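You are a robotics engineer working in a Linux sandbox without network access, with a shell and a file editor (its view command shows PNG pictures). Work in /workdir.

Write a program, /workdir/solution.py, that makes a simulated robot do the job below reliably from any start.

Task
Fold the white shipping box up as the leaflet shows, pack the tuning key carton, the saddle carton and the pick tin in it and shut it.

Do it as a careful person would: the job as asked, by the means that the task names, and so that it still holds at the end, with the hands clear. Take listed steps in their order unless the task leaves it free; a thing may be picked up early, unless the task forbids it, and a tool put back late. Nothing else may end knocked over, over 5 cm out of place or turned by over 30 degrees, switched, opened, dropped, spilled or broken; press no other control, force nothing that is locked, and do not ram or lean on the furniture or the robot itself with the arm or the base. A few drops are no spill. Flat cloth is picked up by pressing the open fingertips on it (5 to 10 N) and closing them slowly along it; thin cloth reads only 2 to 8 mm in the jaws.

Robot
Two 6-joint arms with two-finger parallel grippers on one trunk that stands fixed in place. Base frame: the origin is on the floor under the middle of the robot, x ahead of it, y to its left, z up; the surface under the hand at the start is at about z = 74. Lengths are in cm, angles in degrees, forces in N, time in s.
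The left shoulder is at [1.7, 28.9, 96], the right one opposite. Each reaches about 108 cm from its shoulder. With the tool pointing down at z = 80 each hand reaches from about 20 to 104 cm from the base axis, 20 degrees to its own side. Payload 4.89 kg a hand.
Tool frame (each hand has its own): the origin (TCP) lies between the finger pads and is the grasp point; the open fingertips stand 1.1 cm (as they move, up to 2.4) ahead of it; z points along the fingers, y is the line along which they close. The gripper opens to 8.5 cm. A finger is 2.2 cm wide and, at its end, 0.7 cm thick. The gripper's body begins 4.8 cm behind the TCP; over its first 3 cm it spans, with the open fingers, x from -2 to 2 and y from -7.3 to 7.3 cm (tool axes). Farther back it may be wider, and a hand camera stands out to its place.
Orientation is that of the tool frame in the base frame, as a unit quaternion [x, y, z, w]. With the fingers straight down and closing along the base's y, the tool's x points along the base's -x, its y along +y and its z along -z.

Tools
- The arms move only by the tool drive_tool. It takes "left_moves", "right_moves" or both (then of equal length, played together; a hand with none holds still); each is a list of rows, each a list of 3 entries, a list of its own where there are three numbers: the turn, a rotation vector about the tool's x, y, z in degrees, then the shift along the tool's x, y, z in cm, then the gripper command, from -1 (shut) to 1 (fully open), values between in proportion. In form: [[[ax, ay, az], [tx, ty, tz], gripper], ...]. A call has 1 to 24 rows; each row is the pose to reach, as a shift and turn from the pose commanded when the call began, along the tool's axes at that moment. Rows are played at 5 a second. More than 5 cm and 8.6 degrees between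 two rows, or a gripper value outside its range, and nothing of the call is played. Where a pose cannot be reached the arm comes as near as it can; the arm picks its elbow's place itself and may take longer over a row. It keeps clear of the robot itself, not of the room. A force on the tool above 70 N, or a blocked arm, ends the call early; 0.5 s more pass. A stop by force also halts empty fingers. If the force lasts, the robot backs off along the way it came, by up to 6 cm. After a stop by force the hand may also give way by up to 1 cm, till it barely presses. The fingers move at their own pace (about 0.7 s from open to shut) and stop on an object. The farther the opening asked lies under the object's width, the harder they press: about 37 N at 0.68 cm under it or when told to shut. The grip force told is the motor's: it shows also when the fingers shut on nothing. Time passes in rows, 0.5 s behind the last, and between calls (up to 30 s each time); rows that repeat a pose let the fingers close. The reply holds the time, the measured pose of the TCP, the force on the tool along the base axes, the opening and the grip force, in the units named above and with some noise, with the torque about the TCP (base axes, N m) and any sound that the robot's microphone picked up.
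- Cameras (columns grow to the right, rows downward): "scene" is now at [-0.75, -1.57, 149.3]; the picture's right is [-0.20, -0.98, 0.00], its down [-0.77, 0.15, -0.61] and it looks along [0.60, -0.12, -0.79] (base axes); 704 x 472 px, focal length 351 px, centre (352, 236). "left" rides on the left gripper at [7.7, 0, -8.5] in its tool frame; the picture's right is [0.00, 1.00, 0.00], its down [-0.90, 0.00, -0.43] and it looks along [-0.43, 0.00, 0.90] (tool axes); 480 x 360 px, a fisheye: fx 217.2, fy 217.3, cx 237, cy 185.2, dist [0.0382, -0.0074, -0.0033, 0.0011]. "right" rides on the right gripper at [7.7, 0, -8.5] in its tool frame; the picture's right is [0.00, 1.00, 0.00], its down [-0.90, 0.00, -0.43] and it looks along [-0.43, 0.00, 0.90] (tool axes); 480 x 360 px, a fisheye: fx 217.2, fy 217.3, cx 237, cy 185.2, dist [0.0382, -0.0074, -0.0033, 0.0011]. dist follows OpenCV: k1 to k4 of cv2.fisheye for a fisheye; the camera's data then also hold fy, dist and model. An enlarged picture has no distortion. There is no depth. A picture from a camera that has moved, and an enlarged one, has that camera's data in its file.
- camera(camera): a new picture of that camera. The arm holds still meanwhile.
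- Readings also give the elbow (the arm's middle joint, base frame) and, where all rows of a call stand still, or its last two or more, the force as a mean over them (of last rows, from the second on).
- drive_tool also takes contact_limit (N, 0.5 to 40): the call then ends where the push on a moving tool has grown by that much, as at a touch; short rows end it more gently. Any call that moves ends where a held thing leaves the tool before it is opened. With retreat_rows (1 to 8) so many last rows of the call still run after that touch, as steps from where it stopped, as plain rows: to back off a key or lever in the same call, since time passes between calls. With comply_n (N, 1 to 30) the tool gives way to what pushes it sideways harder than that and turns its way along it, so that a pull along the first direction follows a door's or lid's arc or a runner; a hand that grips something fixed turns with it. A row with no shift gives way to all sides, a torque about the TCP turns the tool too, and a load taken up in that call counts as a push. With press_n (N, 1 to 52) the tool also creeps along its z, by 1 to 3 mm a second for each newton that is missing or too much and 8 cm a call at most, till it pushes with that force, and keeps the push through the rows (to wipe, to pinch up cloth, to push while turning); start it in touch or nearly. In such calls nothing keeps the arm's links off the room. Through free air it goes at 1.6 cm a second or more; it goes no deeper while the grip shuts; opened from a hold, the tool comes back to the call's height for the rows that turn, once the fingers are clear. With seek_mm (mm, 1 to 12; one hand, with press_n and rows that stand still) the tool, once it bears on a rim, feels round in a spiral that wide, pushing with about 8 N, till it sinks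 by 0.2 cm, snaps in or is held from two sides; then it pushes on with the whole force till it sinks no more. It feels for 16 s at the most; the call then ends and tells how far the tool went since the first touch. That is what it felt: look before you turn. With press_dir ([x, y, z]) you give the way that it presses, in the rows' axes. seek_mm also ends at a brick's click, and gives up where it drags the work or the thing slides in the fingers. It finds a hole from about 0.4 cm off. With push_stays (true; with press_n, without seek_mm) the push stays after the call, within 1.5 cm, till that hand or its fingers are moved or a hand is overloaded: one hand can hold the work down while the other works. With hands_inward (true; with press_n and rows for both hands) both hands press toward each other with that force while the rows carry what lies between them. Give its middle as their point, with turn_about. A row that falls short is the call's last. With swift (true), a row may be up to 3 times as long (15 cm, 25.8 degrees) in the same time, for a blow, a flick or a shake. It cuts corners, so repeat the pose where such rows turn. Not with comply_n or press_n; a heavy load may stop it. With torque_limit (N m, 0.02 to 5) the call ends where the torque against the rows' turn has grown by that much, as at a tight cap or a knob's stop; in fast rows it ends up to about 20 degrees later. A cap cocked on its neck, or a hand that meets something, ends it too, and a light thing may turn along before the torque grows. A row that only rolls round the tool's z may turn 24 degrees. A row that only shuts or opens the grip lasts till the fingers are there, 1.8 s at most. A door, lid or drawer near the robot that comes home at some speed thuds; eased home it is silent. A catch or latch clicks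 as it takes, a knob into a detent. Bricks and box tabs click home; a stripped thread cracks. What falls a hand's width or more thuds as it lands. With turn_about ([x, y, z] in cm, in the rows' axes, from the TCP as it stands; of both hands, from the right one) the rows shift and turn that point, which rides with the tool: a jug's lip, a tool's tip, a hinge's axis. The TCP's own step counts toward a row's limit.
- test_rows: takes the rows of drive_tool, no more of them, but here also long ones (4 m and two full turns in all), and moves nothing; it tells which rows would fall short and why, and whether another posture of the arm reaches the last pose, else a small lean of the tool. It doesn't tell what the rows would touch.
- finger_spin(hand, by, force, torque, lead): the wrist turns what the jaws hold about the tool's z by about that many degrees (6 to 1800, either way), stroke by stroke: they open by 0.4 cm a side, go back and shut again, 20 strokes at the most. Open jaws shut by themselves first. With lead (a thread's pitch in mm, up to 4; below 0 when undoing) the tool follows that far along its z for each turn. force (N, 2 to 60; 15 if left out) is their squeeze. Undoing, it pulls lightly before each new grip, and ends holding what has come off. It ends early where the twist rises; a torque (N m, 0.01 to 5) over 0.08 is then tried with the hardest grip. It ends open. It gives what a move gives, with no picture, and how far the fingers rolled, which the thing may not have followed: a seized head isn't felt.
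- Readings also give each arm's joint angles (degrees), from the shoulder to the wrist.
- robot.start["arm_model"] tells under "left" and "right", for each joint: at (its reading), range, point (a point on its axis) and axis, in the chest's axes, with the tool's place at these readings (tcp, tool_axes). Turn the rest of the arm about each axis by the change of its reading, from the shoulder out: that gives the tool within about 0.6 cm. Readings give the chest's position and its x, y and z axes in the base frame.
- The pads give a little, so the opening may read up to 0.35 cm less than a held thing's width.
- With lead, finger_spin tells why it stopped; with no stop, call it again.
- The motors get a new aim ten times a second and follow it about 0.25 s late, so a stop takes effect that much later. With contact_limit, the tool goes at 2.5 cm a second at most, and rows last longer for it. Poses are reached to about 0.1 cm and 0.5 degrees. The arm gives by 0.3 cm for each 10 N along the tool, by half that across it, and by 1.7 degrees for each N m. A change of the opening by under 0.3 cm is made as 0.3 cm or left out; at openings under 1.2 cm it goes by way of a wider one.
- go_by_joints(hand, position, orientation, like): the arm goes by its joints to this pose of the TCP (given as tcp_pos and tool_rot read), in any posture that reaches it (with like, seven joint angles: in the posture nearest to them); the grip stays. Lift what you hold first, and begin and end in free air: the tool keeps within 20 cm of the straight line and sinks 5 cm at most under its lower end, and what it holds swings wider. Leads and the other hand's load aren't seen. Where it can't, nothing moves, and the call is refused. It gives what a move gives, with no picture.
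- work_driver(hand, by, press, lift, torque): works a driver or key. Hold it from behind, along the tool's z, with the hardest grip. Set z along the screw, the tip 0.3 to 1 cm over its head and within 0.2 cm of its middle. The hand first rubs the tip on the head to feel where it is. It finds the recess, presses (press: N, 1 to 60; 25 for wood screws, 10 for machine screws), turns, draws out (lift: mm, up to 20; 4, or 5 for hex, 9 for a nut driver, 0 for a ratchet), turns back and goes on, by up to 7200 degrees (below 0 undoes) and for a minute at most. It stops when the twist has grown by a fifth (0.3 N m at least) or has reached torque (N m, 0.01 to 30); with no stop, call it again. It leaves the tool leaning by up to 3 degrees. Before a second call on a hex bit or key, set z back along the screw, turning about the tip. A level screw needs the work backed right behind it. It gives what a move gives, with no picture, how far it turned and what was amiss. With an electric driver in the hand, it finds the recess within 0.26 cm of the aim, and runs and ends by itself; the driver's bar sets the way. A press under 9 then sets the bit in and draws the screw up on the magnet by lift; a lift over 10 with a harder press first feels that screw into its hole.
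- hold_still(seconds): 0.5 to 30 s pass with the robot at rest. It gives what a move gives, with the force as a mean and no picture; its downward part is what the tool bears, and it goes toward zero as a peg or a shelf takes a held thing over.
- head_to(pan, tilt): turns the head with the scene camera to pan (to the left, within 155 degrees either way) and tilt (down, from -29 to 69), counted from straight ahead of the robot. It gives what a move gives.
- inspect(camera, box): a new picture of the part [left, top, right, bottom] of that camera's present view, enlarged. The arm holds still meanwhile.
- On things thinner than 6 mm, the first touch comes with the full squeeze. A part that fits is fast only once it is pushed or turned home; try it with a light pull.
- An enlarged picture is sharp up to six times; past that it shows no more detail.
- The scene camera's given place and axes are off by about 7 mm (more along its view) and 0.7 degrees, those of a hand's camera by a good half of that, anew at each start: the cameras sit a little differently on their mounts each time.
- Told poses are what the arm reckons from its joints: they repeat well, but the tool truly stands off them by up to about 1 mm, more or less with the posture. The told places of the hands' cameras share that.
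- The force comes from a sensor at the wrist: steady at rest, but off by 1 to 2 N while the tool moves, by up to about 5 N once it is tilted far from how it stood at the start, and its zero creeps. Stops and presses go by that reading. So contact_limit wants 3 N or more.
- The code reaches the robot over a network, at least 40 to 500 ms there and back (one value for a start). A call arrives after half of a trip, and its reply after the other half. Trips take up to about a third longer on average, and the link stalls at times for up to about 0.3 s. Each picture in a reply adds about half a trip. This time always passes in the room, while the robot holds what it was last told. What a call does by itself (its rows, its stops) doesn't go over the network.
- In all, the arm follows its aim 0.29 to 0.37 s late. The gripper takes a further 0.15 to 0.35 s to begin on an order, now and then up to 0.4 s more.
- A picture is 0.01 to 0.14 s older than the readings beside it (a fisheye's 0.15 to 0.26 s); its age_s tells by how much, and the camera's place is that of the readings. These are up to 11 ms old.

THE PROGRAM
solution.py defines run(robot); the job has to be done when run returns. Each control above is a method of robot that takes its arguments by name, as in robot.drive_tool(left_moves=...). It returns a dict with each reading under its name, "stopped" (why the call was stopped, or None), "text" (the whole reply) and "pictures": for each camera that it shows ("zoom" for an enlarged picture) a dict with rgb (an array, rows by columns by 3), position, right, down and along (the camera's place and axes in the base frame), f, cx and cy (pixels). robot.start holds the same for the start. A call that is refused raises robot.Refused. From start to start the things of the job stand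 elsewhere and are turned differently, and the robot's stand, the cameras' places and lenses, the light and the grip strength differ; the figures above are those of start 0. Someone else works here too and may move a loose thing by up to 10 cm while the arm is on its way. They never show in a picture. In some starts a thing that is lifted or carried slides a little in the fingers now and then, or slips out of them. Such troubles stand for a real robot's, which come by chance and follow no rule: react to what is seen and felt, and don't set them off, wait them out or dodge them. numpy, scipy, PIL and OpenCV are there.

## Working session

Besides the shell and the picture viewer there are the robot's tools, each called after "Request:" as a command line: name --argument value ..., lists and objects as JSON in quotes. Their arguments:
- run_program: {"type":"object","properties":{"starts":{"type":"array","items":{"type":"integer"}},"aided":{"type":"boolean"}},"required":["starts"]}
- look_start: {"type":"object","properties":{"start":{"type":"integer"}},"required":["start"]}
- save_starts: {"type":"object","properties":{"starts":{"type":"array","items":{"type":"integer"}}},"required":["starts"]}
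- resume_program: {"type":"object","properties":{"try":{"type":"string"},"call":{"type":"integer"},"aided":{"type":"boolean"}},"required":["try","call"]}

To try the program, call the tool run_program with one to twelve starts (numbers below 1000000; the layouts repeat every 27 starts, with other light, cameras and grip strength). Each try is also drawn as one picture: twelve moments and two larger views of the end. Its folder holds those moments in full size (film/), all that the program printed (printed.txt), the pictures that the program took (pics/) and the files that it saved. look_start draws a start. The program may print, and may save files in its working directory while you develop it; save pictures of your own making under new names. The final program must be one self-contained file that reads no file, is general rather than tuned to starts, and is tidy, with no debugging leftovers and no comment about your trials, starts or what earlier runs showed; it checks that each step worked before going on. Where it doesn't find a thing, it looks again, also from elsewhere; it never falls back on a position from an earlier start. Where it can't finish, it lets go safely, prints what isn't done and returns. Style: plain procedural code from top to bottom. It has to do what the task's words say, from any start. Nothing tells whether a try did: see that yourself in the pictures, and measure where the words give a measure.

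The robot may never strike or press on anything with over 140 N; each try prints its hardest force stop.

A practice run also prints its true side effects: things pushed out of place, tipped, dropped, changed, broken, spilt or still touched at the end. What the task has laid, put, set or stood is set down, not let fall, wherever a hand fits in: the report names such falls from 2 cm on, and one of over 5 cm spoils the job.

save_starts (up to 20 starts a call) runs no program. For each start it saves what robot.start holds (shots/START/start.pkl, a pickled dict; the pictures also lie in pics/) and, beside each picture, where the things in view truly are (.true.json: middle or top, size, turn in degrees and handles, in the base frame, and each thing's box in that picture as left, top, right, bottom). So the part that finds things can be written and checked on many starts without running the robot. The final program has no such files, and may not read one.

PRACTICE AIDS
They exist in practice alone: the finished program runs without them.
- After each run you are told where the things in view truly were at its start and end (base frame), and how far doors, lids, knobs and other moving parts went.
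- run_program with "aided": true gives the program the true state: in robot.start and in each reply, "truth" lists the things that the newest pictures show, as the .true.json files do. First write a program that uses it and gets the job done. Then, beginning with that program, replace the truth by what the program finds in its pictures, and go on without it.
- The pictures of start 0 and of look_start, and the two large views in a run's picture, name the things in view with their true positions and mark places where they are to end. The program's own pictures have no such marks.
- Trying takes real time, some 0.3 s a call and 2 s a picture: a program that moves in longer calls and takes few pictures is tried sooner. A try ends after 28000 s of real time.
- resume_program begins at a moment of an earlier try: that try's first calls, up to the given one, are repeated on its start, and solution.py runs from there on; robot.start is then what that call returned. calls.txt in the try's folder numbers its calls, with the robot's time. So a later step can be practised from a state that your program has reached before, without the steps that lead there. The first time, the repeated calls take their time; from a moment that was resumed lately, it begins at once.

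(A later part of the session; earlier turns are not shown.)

View /tmp/a.png

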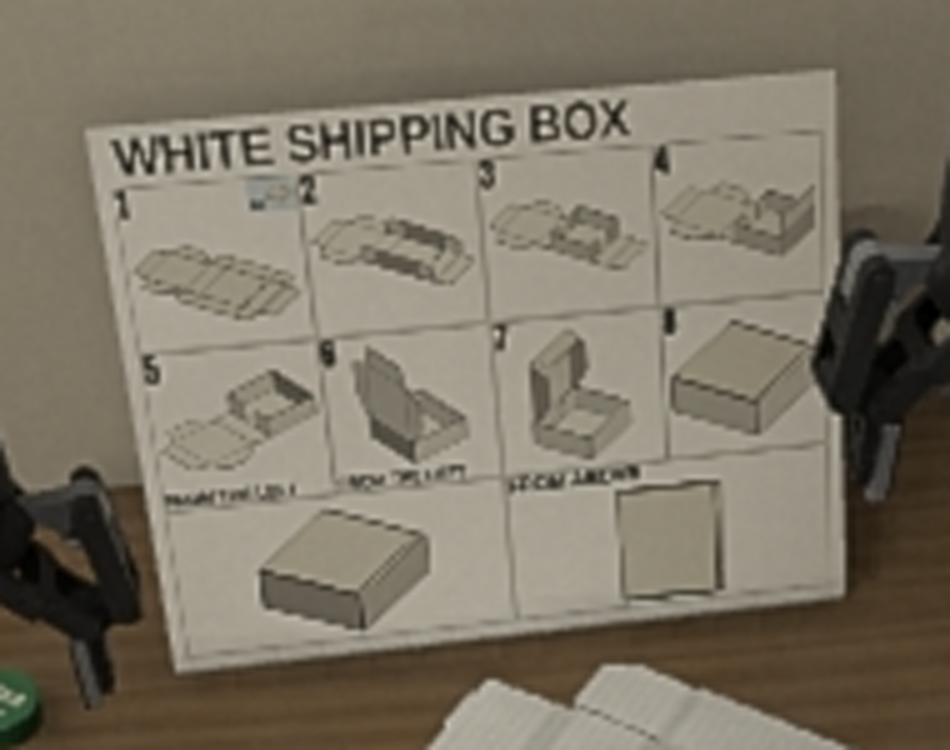

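```bash
cd /workdir; ls; ls dev; cat dev/lib.py
```

```text
dev
pics
runs
shots
solution.py
start0
dry.py
e.py
lib.py
mk.sh
steps.py
steps_033.py
tile.py
util.py
import numpy as np, cv2, json
from scipy.spatial.transform import Rotation as Rot
np.set_printoptions(precision=2,suppress=True,linewidth=200)
S={}
HANDS=('left','right')
def rot(axis,deg):
    a=np.asarray(axis,float); return Rot.from_rotvec(a/np.linalg.norm(a)*np.radians(deg)).as_matrix()
def frame(z,y):
    z=np.asarray(z,float);z=z/np.linalg.norm(z);y=np.asarray(y,float);y=y-z*(y@z);y/=np.linalg.norm(y)
    return np.column_stack([np.cross(y,z),y,z])
def meas(h):
    r=S['r'];return np.array(r[h+'_tcp_pos'],float),Rot.from_quat(r[h+'_tool_rot']).as_matrix()
def sync(h):
    p,R=meas(h);S[h]=(p,R,S[h][2])
def init(robot,g=None):
    S['robot']=robot;S['r']=robot.start
    for h in HANDS:
        w=robot.start[h+'_width']
        S[h]=meas(h)+(w if w>0.3 and robot.start[h+'_gripper_force']<5 else 0,)
def gcmd(w): return float(np.clip(w/8.5*2-1,-1,1))
def status(tag=''):
    r=S['r'];o=f"{tag} t={r['time_s']:.0f} "
    for h in HANDS:
        p,R=meas(h)
        o+=f"| {h[0]} err{p-S[h][0]} {np.degrees(Rot.from_matrix(R@S[h][1].T).magnitude()):.1f}d F{np.array(r[h+'_contact_force'])} w{r[h+'_width']} "
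    snd=[l for l in r['text'].split('\n') if 'sound' in l.lower() or 'click' in l.lower() or 'heard' in l.lower()]
    print(o,r['stopped'] or '',*snd)
def move(left=None,right=None,step=4.0,turn=8.0,**kw):
    paths={h:p for h,p in (('left',left),('right',right)) if p is not None}
    paths={h:(p if isinstance(p,list) else [p]) for h,p in paths.items()}
    n=max(len(p) for p in paths.values())
    for h in paths: paths[h]=[S[h]]+paths[h]+[paths[h][-1]]*(n-len(paths[h]))
    rows={h:[] for h in paths}
    for i in range(n):
        k=1
        for h,p in paths.items():
            k=max(k,int(np.ceil(np.linalg.norm(p[i+1][0]-p[i][0])/step-1e-6)),int(np.ceil(np.degrees(Rot.from_matrix(p[i][1].T@p[i+1][1]).magnitude())/turn-1e-6)))
        for h,p in paths.items():
            rv=Rot.from_matrix(p[i][1].T@p[i+1][1]).as_rotvec()
            for j in range(1,k+1):
                t=j/k
                rows[h].append((p[i][0]+(p[i+1][0]-p[i][0])*t,p[i][1]@Rot.from_rotvec(rv*t).as_matrix(),p[i][2]+(p[i+1][2]-p[i][2])*t))
    N=len(next(iter(rows.values())))
    i=0
    while i<N:
        m=min(24,N-i)
        for h in rows:
            for j in range(m):
                if np.degrees(Rot.from_matrix(S[h][1].T@rows[h][i+j][1]).magnitude())>160: m=j;break
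        a={}
        for h in rows:
            p0,R0,_=S[h]
            a[h+'_moves']=[[np.degrees(Rot.from_matrix(R0.T@R).as_rotvec()).tolist(),(R0.T@(p-p0)).tolist(),gcmd(w)] for p,R,w in rows[h][i:i+m]]
        r=S['r']=S['robot'].drive_tool(**a,**kw)
        for h in rows: S[h]=rows[h][i+m-1]
        if r['stopped'] or 'press_n' in kw or 'comply_n' in kw:
            for h in rows: sync(h)
            if r['stopped']:
                if 'passed its limit' in r['stopped'] and 'contact_limit' not in kw: raise RuntimeError(r['stopped'])
                return r['stopped']
        i+=m
    return None
def look(cam='scene',box=None):
    r=S['robot'].inspect(camera=cam,box=box) if box is not None else S['robot'].camera(camera=cam)
    S['truth']=r.get('truth',[])
    return next(iter(r['pictures'].values()))
def setbox(truth):
    for t in truth:
        if t['name']=='white shipping box':
            S['O']=np.array([t['centre'][0],t['centre'][1],74.0]);S['B']=rot([0,0,1],t['yaw']);S['yaw']=t['yaw']
def angles():
    o=''
    for t in S['truth']:
        if t['name']=='white shipping box': o=f"box {t['centre']} yaw {t['yaw']} tilt {t['tilt']} "+o
        elif t['name'].startswith('white ship') and abs(t.get('now',0))>1 and S.get('only','') in t['name'].replace('back wall','back lid'): o+=f"{t['name'][19:]}={t['now']:.1f} "
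    print('   ',o)
def W(u,v,z): return S['O']+S['B']@np.array([u,v,z],float)
def D(u,v,z): return S['B']@np.array([u,v,z],float)
def project(p,X):
    d=np.asarray(X,float)-p['position']
    x,y,z=d@p['right'],d@p['down'],d@p['along']
    if p.get('model')=='fisheye':
        r=np.hypot(x,y)+1e-9; th=np.arctan2(r,z); k=p['dist']
        t=th*(1+k[0]*th**2+k[1]*th**4+k[2]*th**6+k[3]*th**8)
        return np.stack([p['cx']+p['f']*t*x/r,p['cy']+p['fy']*t*y/r],-1)
    return np.stack([p['cx']+p['f']*x/z,p['cy']+p.get('fy',p['f'])*y/z],-1)
def snap(X=None,half=60,tag=''):
    if 'scene' not in S:
        S['scene']=S['robot'].start['pictures'].get('scene') or look('scene')
    c=project(S['scene'],W(0,0,3) if X is None else X)
    p=look('scene',[int(max(0,c[0]-1.5*half)),int(max(0,c[1]-half)),int(min(704,c[0]+1.5*half)),int(min(472,c[1]+half))])
    if tag: print(tag)
    angles()
    return p
def tiplen(w): return np.sqrt(5.75**2-(w/2-0.57)**2)-3.3
def tip(P,R,w=0,off=(0,0,0)):
    return (np.asarray(P,float)-R@(np.array([0,0,tiplen(w)])+np.asarray(off,float)),R,w)
def shift(h,d,w=None):
    p,R,g=S[h];return (p+np.asarray(d,float),R,g if w is None else w)
def still(t=0.5):
    S['r']=S['robot'].hold_still(seconds=t)
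def force(h): return np.array(S['r'][h+'_contact_force'],float)
def bstat(tag=''):
    r=S['r'];o=f"{tag} "
    for h in HANDS:
        p,R=meas(h);t=S['B'].T@(p+R[:,2]*tiplen(r[h+'_width'])-S['O'])
        e=np.linalg.norm(p-S[h][0]);a=np.degrees(Rot.from_matrix(R@S[h][1].T).magnitude())
        o+=f"| {h[0]} tip{t} F{np.round(S['B'].T@force(h),1)} w{r[h+'_width']:.1f} "+(f'ERR {e:.1f} {a:.0f}d ' if e>.4 or a>1.5 else '')
    extra=[l for l in r['text'].split('\n') if not l.startswith(('left','right','time_s','chest','head','stopped'))]
    print(o,(r["stopped"] or "")[:70],*[x[:60] for x in extra])
```

```bash
cd /workdir; cat dev/steps.py
```

```text
UP=np.array([0,0,1.])
TIP=np.array([[sx*x,sy*y,z] for x,y,z in ((.8,.3,0),(1.1,.3,-.3),(.65,.72,-.6)) for sx in(-1,1) for sy in(-1,1)])
def sin(a): return np.sin(np.radians(a))
def cos(a): return np.cos(np.radians(a))
def V(*a): return np.array(a,float)
def lean(toward,deg,cam):
    """box-frame tool orientation: top leaning toward a direction, camera on the side cam"""
    z=-(np.asarray(toward,float)*sin(deg)+UP*cos(deg));x=np.asarray(cam,float);x=x-z*(x@z);x/=np.linalg.norm(x)
    return np.column_stack([x,np.cross(z,x),z])
def P(p,R,w=0,side=0):
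    """box-frame tip point (side=+-1: that finger's pad face) -> world pose"""
    return tip(W(*p),S['B']@R,w,(0,side*w/2,0))
def here(h,side=0):
    p,R=meas(h);w=S[h][2];return S['B'].T@(p+R@V(0,side*w/2,tiplen(w))-S['O'])
def bforce(h): return S['B'].T@force(h)
def go(h,path,**kw): return move(**{h:path},**kw)
def press(h,n,d=(0,0,-1),rows=4,stay=True):
    kw=dict(push_stays=True) if stay else {}
    go(h,[S[h]]*rows,press_n=n,press_dir=(S[h][1].T@S['B']@V(*d)).tolist(),**kw)
def reach(R,n): return np.max(TIP@R.T@n)
def hold(h,u,v,R,w=3,n=25,up=9):
    z=.3+reach(R,-UP)
    go(h,P((u,v,z+up),R,w));go(h,P((u,v,z+.25),R,w),step=2)
    press(h,n);print('hold',here(h),bforce(h))
def release(h,up=9):
    sync(h);go(h,[shift(h,[0,0,up])]*2,step=2);sync(h)
def edge_lift(h,H,e,L,cam,upto=42):
    R=lean(e,5,cam);w=5;side=np.sign(R[:,1]@e);H=V(*H)
    def at(r,z): return P(H*[1,1,0]+e*r+UP*z,R,w,side)
    go(h,at(L+.7,8));go(h,at(L+.7,.45),step=2)
    go(h,at(L+.7,-.5),step=.12,contact_limit=3);z=here(h,side)[2]-.02
    go(h,at(L+.1,z))
    press(h,9,-e,8,False);r0=(here(h,side)-H)@e
    print('edge',z,r0,bforce(h))
    go(h,[at((r0-.15-.004*a)*cos(a),z+(r0-.15-.004*a)*sin(a)) for a in np.arange(0,upto+1,2.)]);print('lifted',bforce(h))
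    a=upto;go(h,[at(r0*cos(a-10)+.1,z+r0*sin(a-10)),at(r0*cos(a-20)+.3,z+r0*sin(a-20)),at(r0+1,z+r0*sin(a-20))],step=.5)
def tip_path(H,e,n,L,R,angs,s=1.6):
    out=[];H=V(*H);z=R[:,2];el=np.degrees(np.arctan2(-z@n,-z@e));m=-e*sin(el)+n*cos(el)
    for a in angs:
        d=e*cos(a)+n*sin(a);t=-e*sin(a)+n*cos(a)
        p=H+d*L-t*.15+z*s-m*reach(R,m) if a<el else H+d*(L-s)-t*(.15+reach(R,t))
        p[2]=max(p[2],reach(R,-UP)+.08)
        out.append(p)
    return out
def fold_side(h,sg,upto=160):
    e=V(sg,0,0);H=(sg*8.15,0,.15);cam=V(0,1,0)
    edge_lift(h,H,e,5.3,cam)
    R=lean(e,18,cam);p0=tip_path(H,e,UP,5.3,R,[15])[0]
    go(h,[shift(h,S['B']@e*1+UP*2),P(p0+e*1.5+UP*4,R,2),P(p0+e*1.5+UP,R)],step=2)
    refresh()
    def at(a):
        R=lean(e,np.interp(a,[60,130],[18,30]),cam);return P(tip_path(H,e,UP,5.3,R,[a],1.4)[0],R)
    go(h,[P(p0+e*.8,R)]+[at(a) for a in np.linspace(15,upto,20)]+[at(upto)]*3);print('over',bforce(h),here(h));still(8);snap(half=50)
    go(h,[at(a) for a in np.linspace(upto,70,8)]+[(at(70)[0]+UP*6,)+at(70)[1:]],step=2);refresh()
def fold_ear(h,su,sv,upto=145):
    e=V(0,sv,0);n=V(-su,0,0);H=V(su*8.15,sv*7.3,.8);R=lean(e,15,V(1,0,0))
    def at(a,dz=0):
        d=e*cos(a)+n*sin(a);t=-e*sin(a)+n*cos(a)
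        return P(H+d*4.2-t*(.15+reach(R,t))+UP*dz,R)
    go(h,at(-50,7));go(h,[at(-50)],step=2)
    go(h,[at(a) for a in np.linspace(-35,upto,21)]+[at(upto)]*3);print('over',bforce(h));still(3);snap(half=50)
    go(h,[at(a) for a in np.linspace(upto,40,8)]+[at(40,7)],step=2);snap(half=50)
def refresh():
    snap(half=70);setbox(S['truth'])
def drag(h,poses):
    R=lean(V(0,1,0),0,V(1,0,0))
    go(h,P((0,5,8),R,8.5));go(h,P((0,5,.55),R,8.5),step=2);press(h,12,stay=False)
    p=S['B'].T@(S[h][0]-S['O']);path=[]
    for x,y,a in poses:
        B=rot(UP,a);path.append((V(x,y,74)+B@p,B@R,8.5))
    go(h,path,step=1.5,turn=4,press_n=12);release(h)
def upright(sv=1): return lean(V(0,sv,0),0,V(0,sv,0))
def park(h):
    sv=1 if h=='right' else -1
    go(h,[shift(h,[0,0,max(0,88-S[h][0][2])]),P((0,sv*24,20),lean(V(0,sv,0),0,V(1,0,0)),S[h][2])])
def sides():
    go('right',P((12,12,14),upright(),5))
    hold('left',-2,0,lean(V(0,-1,0),37,V(0,1,0)),0,35)
    fold_side('right',1)
    go('right',[P((14,16,14),upright(),5),P((-12,16,14),upright(),5)]);release('left',3)
    hold('left',2,0,lean(V(0,-1,0),37,V(0,1,0)),0,35,2)
    fold_side('right',-1)
def back_ears():
    go('right',[P((-12,14,12),lean(V(0,1,0),15,V(1,0,0)))])
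    release('left',3);hold('left',0,-4,lean(V(0,-1,0),37,V(0,1,0)),1.5,25,2)
    fold_ear('right',-1,1);fold_ear('right',1,1)
    park('right');release('left');park('left')
def front_ears():
    go('left',P((-10,-14,12),lean(V(0,-1,0),15,V(1,0,0))))
    hold('right',0,3,lean(V(0,1,0),30,V(0,1,0)),1.5,25)
    fold_ear('left',-1,-1);fold_ear('left',1,-1)

def front_wall(h='left'):
    e=V(0,-1,0);R=lean(e,5,V(1,0,0));w=5;side=np.sign(R[:,1]@e)
    def at(s,z): return P((0,-7.65-s,z),R,w,side)
    go(h,at(11.8,9));go(h,at(11.8,.45),step=2)
    go(h,at(11.8,-.5),step=.12,contact_limit=3);z0=here(h,side)[2]-.02
    go(h,at(11.2,z0))
    press(h,5,-e,6,False);s0=-7.65-here(h,side)[1]
    print('edge',z0,s0,bforce(h))
    def arc(a,dr=0): return at(s0-5.55+(5.5+dr)*cos(a),z0+(5.5+dr)*sin(a))
    go(h,[arc(a) for a in np.linspace(0,50,18)]+[arc(50)]*5);print(bforce(h));snap(half=50)
    go(h,[arc(40,.1),arc(30,.4),arc(25,1.5)],step=.5);snap(half=50)
def roll_over(h='left'):
    refresh()
    e=V(0,-1,0)
    def pose(s,z,lam,w):
        R=lean(e,lam,V(1,0,0));return P((0,-7.65-s,z),R,w,-np.sign(R[:,1]@e))
    def at(f):
        r=np.interp(f,[0,90,150],[3.6,3.5,4.4]);lam=np.interp(f,[0,60,90,150],[30,25,22,0])
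        d=V(-sin(f),cos(f));t=V(-cos(f),-sin(f));a=V(sin(lam),cos(lam));b=V(-cos(lam),sin(lam))
        k=max((a*0,b*.3,b*.72+a*.6),key=lambda q:q@t)
        p=V(-.66*sin(f/2),5.47+.66*cos(f/2))+d*r-t*.15-k
        w=4.6 if f<85 else (.25-p[0])/cos(lam)
        return pose(p[0],p[1],lam,w)
    go(h,[shift(h,S['B']@V(0,-1,5)),pose(13,6,35,0),pose(13,.4,35,0)],step=2)
    go(h,[pose(11,.4,35,0),pose(10,.9,35,0)]+[pose(9.3*cos(a),9.3*sin(a),35,0) for a in range(15,50,5)],step=.5);print(bforce(h));snap(half=50)
    go(h,[pose(9.2*cos(a),9.2*sin(a),33,np.interp(a,[50,85],[0,4.6])) for a in range(50,91,5)]+[at(f) for f in range(30,61,6)]);print(bforce(h));snap(half=50)
    go(h,[at(f) for f in np.linspace(60,155,23)]);bstat('155');snap(half=50)
    go(h,[pose(.2-w,1.3,0,w) for w in(2.4,2,1.6,1.2,.8,.8,.8)]);bstat();snap(half=50)
    p=pose(-.33,1.3,0,0);go(h,[p]*4);bstat();snap(half=50)
    if S['r'][h+'_width']>1.2:
        go(h,[(p[0]+UP*z,)+p[1:] for z in(.2,.4,.6,.6,.3,0,0)]);bstat();snap(half=50)
    go(h,[pose(-1.6,1.5,0,2.6)]*3+[pose(-1.6,10,0,2.6)],step=2);bstat();snap(half=50)
def grab_front(h='left'):
    R=lean(V(0,-1,0),0,V(1,0,0))
    go(h,[P((0,-7.32,10),R,3),P((0,-7.32,2.5),R,3)],step=2);go(h,[P((0,-7.32,2.5),R,.6)]*4)
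def carry(x,y,a,h='left'):
    p,R,w=S[h];B=rot(UP,a);O=V(x,y,74)
    go(h,(O+B@S['B'].T@(p-S['O']),B@S['B'].T@R,w),step=1,turn=3);S['O']=O;S['B']=B
def ang(name,default=0):
    for t in S['truth']:
        if t['name']=='white shipping box '+name: S['a_'+name]=t['now']
    return S.get('a_'+name,default)
def dirv(a): return V(0,cos(a),sin(a))
def lid_hinge(b): return V(0,7.65,.15)+5.3*dirv(b)
def flap_hinge(b,l): return lid_hinge(b)+14.3*dirv(b+l)
def on_flap(b,l,g,w,out=0):
    return P(flap_hinge(b,l)+(1.4+out)*dirv(g),lean(V(0,1,0),90-g,V(1,0,0)),w)
def lid_up(h='right'):
    e=V(0,1,0);R=lean(e,5,V(1,0,0));w=5;side=np.sign(R[:,1]@e)
    def at(s,z): return P((0,7.65+s,z),R,w,side)
    go(h,at(24.8,9));go(h,at(24.8,.45),step=2)
    go(h,at(24.8,-.5),step=.12,contact_limit=3);z0=here(h,side)[2]-.02
    go(h,at(24.2,z0))
    press(h,8,-e,7,False);s0=here(h,side)[1]-7.65
    print('edge',z0,s0,bforce(h))
    def arc(a,dr=0):
        r=4.35-min(a,20)*.015+dr;return at(s0-4.45+r*cos(a),z0+r*sin(a))
    go(h,[arc(a) for a in np.linspace(0,40,18)]+[arc(40)]*5);print(bforce(h));snap(W(0,15,5))
    go(h,[arc(32,.3),arc(25,.7),arc(20,1.8)],step=.5);snap(W(0,15,5))
    def low(a): return at(19.6+4.45*cos(a)+.15*sin(a),z0+.12+4.45*(sin(a)-sin(15)))
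    go(h,[at(25,z0+.12),at(24.2,z0+.12)]+[low(a) for a in np.linspace(15,88,18)],step=.5);print(bforce(h));snap(W(0,15,5))
    go(h,[at(19.9,1.6)]+[on_flap(0,0,90,0)]*5,step=.5);bstat('pinch')
    p=S[h];go(h,[shift(h,S['B']@V(0,.3,0))]*3);bstat('tug');go(h,p)
    go(h,[on_flap(b,min(b,10),np.interp(b,[0,90],[90,82]),0) for b in np.linspace(0,90,20)]);bstat('up');still(5);snap(W(0,15,8))
    go(h,[on_flap(b,5,np.interp(b,[50,90],[52,82]),0) for b in np.linspace(90,50,10)]+[on_flap(50,5,52,0)]*8);bstat('back');snap(W(0,15,8))
    go(h,[on_flap(50,5,52,6)]*3+[on_flap(50,5,52,6,6)],step=2);snap(W(0,15,8))
def fold_wing(sg,upto=153,tau=40,h='right'):
    b,l=lidpose();assert b>20;print('lid',b,l)
    d=dirv(b+l);n=dirv(b+l+90);H=lid_hinge(b)+V(sg*7.7,0,0)+10.7*d
    def at(a,w,out=0):
        k=V(sg*cos(a),0,0)+n*sin(a);z=-(d*cos(tau)+k*sin(tau));x=sg*(k*cos(tau)-d*sin(tau))
        return P(H+3.2*k-z*out,np.column_stack([x,np.cross(z,x),z]),w)
    go(h,[at(0,6,7)]);go(h,[at(0,6)],step=2);go(h,[at(0,0)]*5);bstat('pinch')
    go(h,[at(a,0) for a in np.linspace(0,upto,23)]);bstat('over');still(8);snap(W(0,15,8))
    back=.6*upto
    go(h,[at(a,0) for a in np.linspace(upto,back,10)]);go(h,[at(back,2)]*3+[at(back,2,7)],step=2);snap(W(0,15,8))
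def lidpose():
    for t in S['truth']:
        if t['name']=='white shipping box lid':
            p=S['B'].T@(V(*t['pivot'])-S['O']);S['a_b']=np.degrees(np.arctan2(p[2]-.15,p[1]-7.65));S['a_lid']=t['now']
    return S.get('a_b',40),S.get('a_lid',0)
def fold_flap(upto=100,low=32,h='right'):
    b,l=lidpose();print('lid',b,l)
    go(h,[on_flap(b,l,b+l,6,7)]);go(h,[on_flap(b,l,b+l,6,1)],step=2);go(h,[on_flap(b,l,b+l,0,1)]*5);bstat('pinch')
    def at(a,w=0,out=0):
        bb=np.interp(a,[60,upto],[b,low]);return on_flap(bb,l,bb+l+a,w,out+1)
    go(h,[at(a) for a in np.linspace(0,upto,16)]);bstat('over');still(5);snap(W(0,15,8))
    back=.6*upto
    go(h,[at(a) for a in np.linspace(upto,back,8)]+[at(back)]*10);go(h,[at(back,2)]*3+[at(back,2,5)],step=2);snap(W(0,15,8))
def on_lid(b,l,s,phi):
    R=lean(V(0,1,0),90-phi,V(1,0,0));t=dirv(b+l+90)
    return P(lid_hinge(b)+s*dirv(b+l)-t*(.15+reach(R,t)),R)
def side_look():
    snap(W(0,0,6),55)
def hold_top():
    e=V(0,1,0);R=lean(-e,0,V(1,0,0));R2=lean(-e,40,V(1,0,0))
    go('left',[P((0,-7.32,2.5),R,3)]*3+[P((0,-7.32,8),R,3),P((0,-7.4,8),R2,0),P((0,-7.3,6.2),R2,0)],step=2);press('left',12);bstat()
def lid_over(upto=55):
    b,l=lidpose();e=V(0,1,0)
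    R=lean(e,45,V(1,0,0));path=tip_path((0,7.65,.15),e,UP,19.6,R,np.linspace(b-3,88,18),2)
    go('right',[shift('right',UP*3),P(path[0]+V(0,6,12),R),P(path[0]+V(0,5,3),R)]+[P(p,R) for p in path])
    go('right',[on_lid(90,l,8,45) for l in np.linspace(0,15,5)]);bstat()
    go('right',[on_lid(90,l,8,45+l*.5) for l in np.linspace(15,upto,20)],contact_limit=8);bstat();side_look()
def straddle(l,w=8.4):
    """rear finger behind the back wall, front finger on the lid"""
    A=V(0,7.85,3.9);H=lid_hinge(90);n=dirv(l)
    for lam in np.arange(60,0,-.1):
        R=lean(V(0,1,0),lam,V(1,0,0));B=A+w*dirv(180-lam)
        if min((B+q*dirv(180-lam)+k*dirv(90-lam)-H)@n for q,k in((0,0),(.3,0),(.72,.6)))<.15: break
    return P((A+B)/2,R,w)
def shut():
    b,l=lidpose();e=V(0,1,0)
    R=lean(e,45,V(1,0,0));path=tip_path((0,7.65,.15),e,UP,19.6,R,np.linspace(b-5,88,18),2)
    go('right',[shift('right',UP*3),P(path[0]+V(0,6,12),R),P(path[0]+V(0,5,3),R)]+[P(p,R) for p in path])
    go('right',[on_lid(90,l,7.3,45) for l in np.linspace(0,35,8)]+[straddle(45)],step=1);bstat();side_look()
    sync('left');R=lean(-e,50,V(1,0,0))
    go('left',[shift('left',UP*2),P((0,-10,7.5),R)],step=1);sync('left');go('left',[P((0,-9.5,3.5),R),P((0,-8.1,3.5),R)],step=1);side_look()
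    go('right',[straddle(l) for l in np.linspace(45,66,12)],contact_limit=8);bstat();side_look()
    def tuck(l,g,d=3.3):
        t=dirv(180+l+g);return P(flap_hinge(90,l)+d*dirv(90+l+g)-t*(.15+reach(R,t)),R)
    go('left',[P((0,-12,4.5),R),P((0,-12,9),R)],step=1);refresh()
    go('left',[tuck(66,g) for g in np.linspace(45,98,14)]);bstat();side_look()
    ls=np.linspace(66,81,12)
    move(right=[straddle(l) for l in ls],left=[P((0,np.interp(l,[66,72,76,81],[-6.35,-6.6,-6.75,-7.1]),np.interp(l,[66,74],[8.1,6.6])),R) for l in ls],contact_limit=10);bstat();side_look()
    go('left',[P((0,-12,10),R)],step=1);bstat();side_look()
    go('right',[straddle(l) for l in np.linspace(81,91,10)],contact_limit=15);bstat();side_look()
    still(10);side_look()
    go('right',[shift('right',S['B']@V(0,.5,1)),shift('right',S['B']@V(0,.5,14))],step=1);S['only']='';side_look();still(20);side_look()
```

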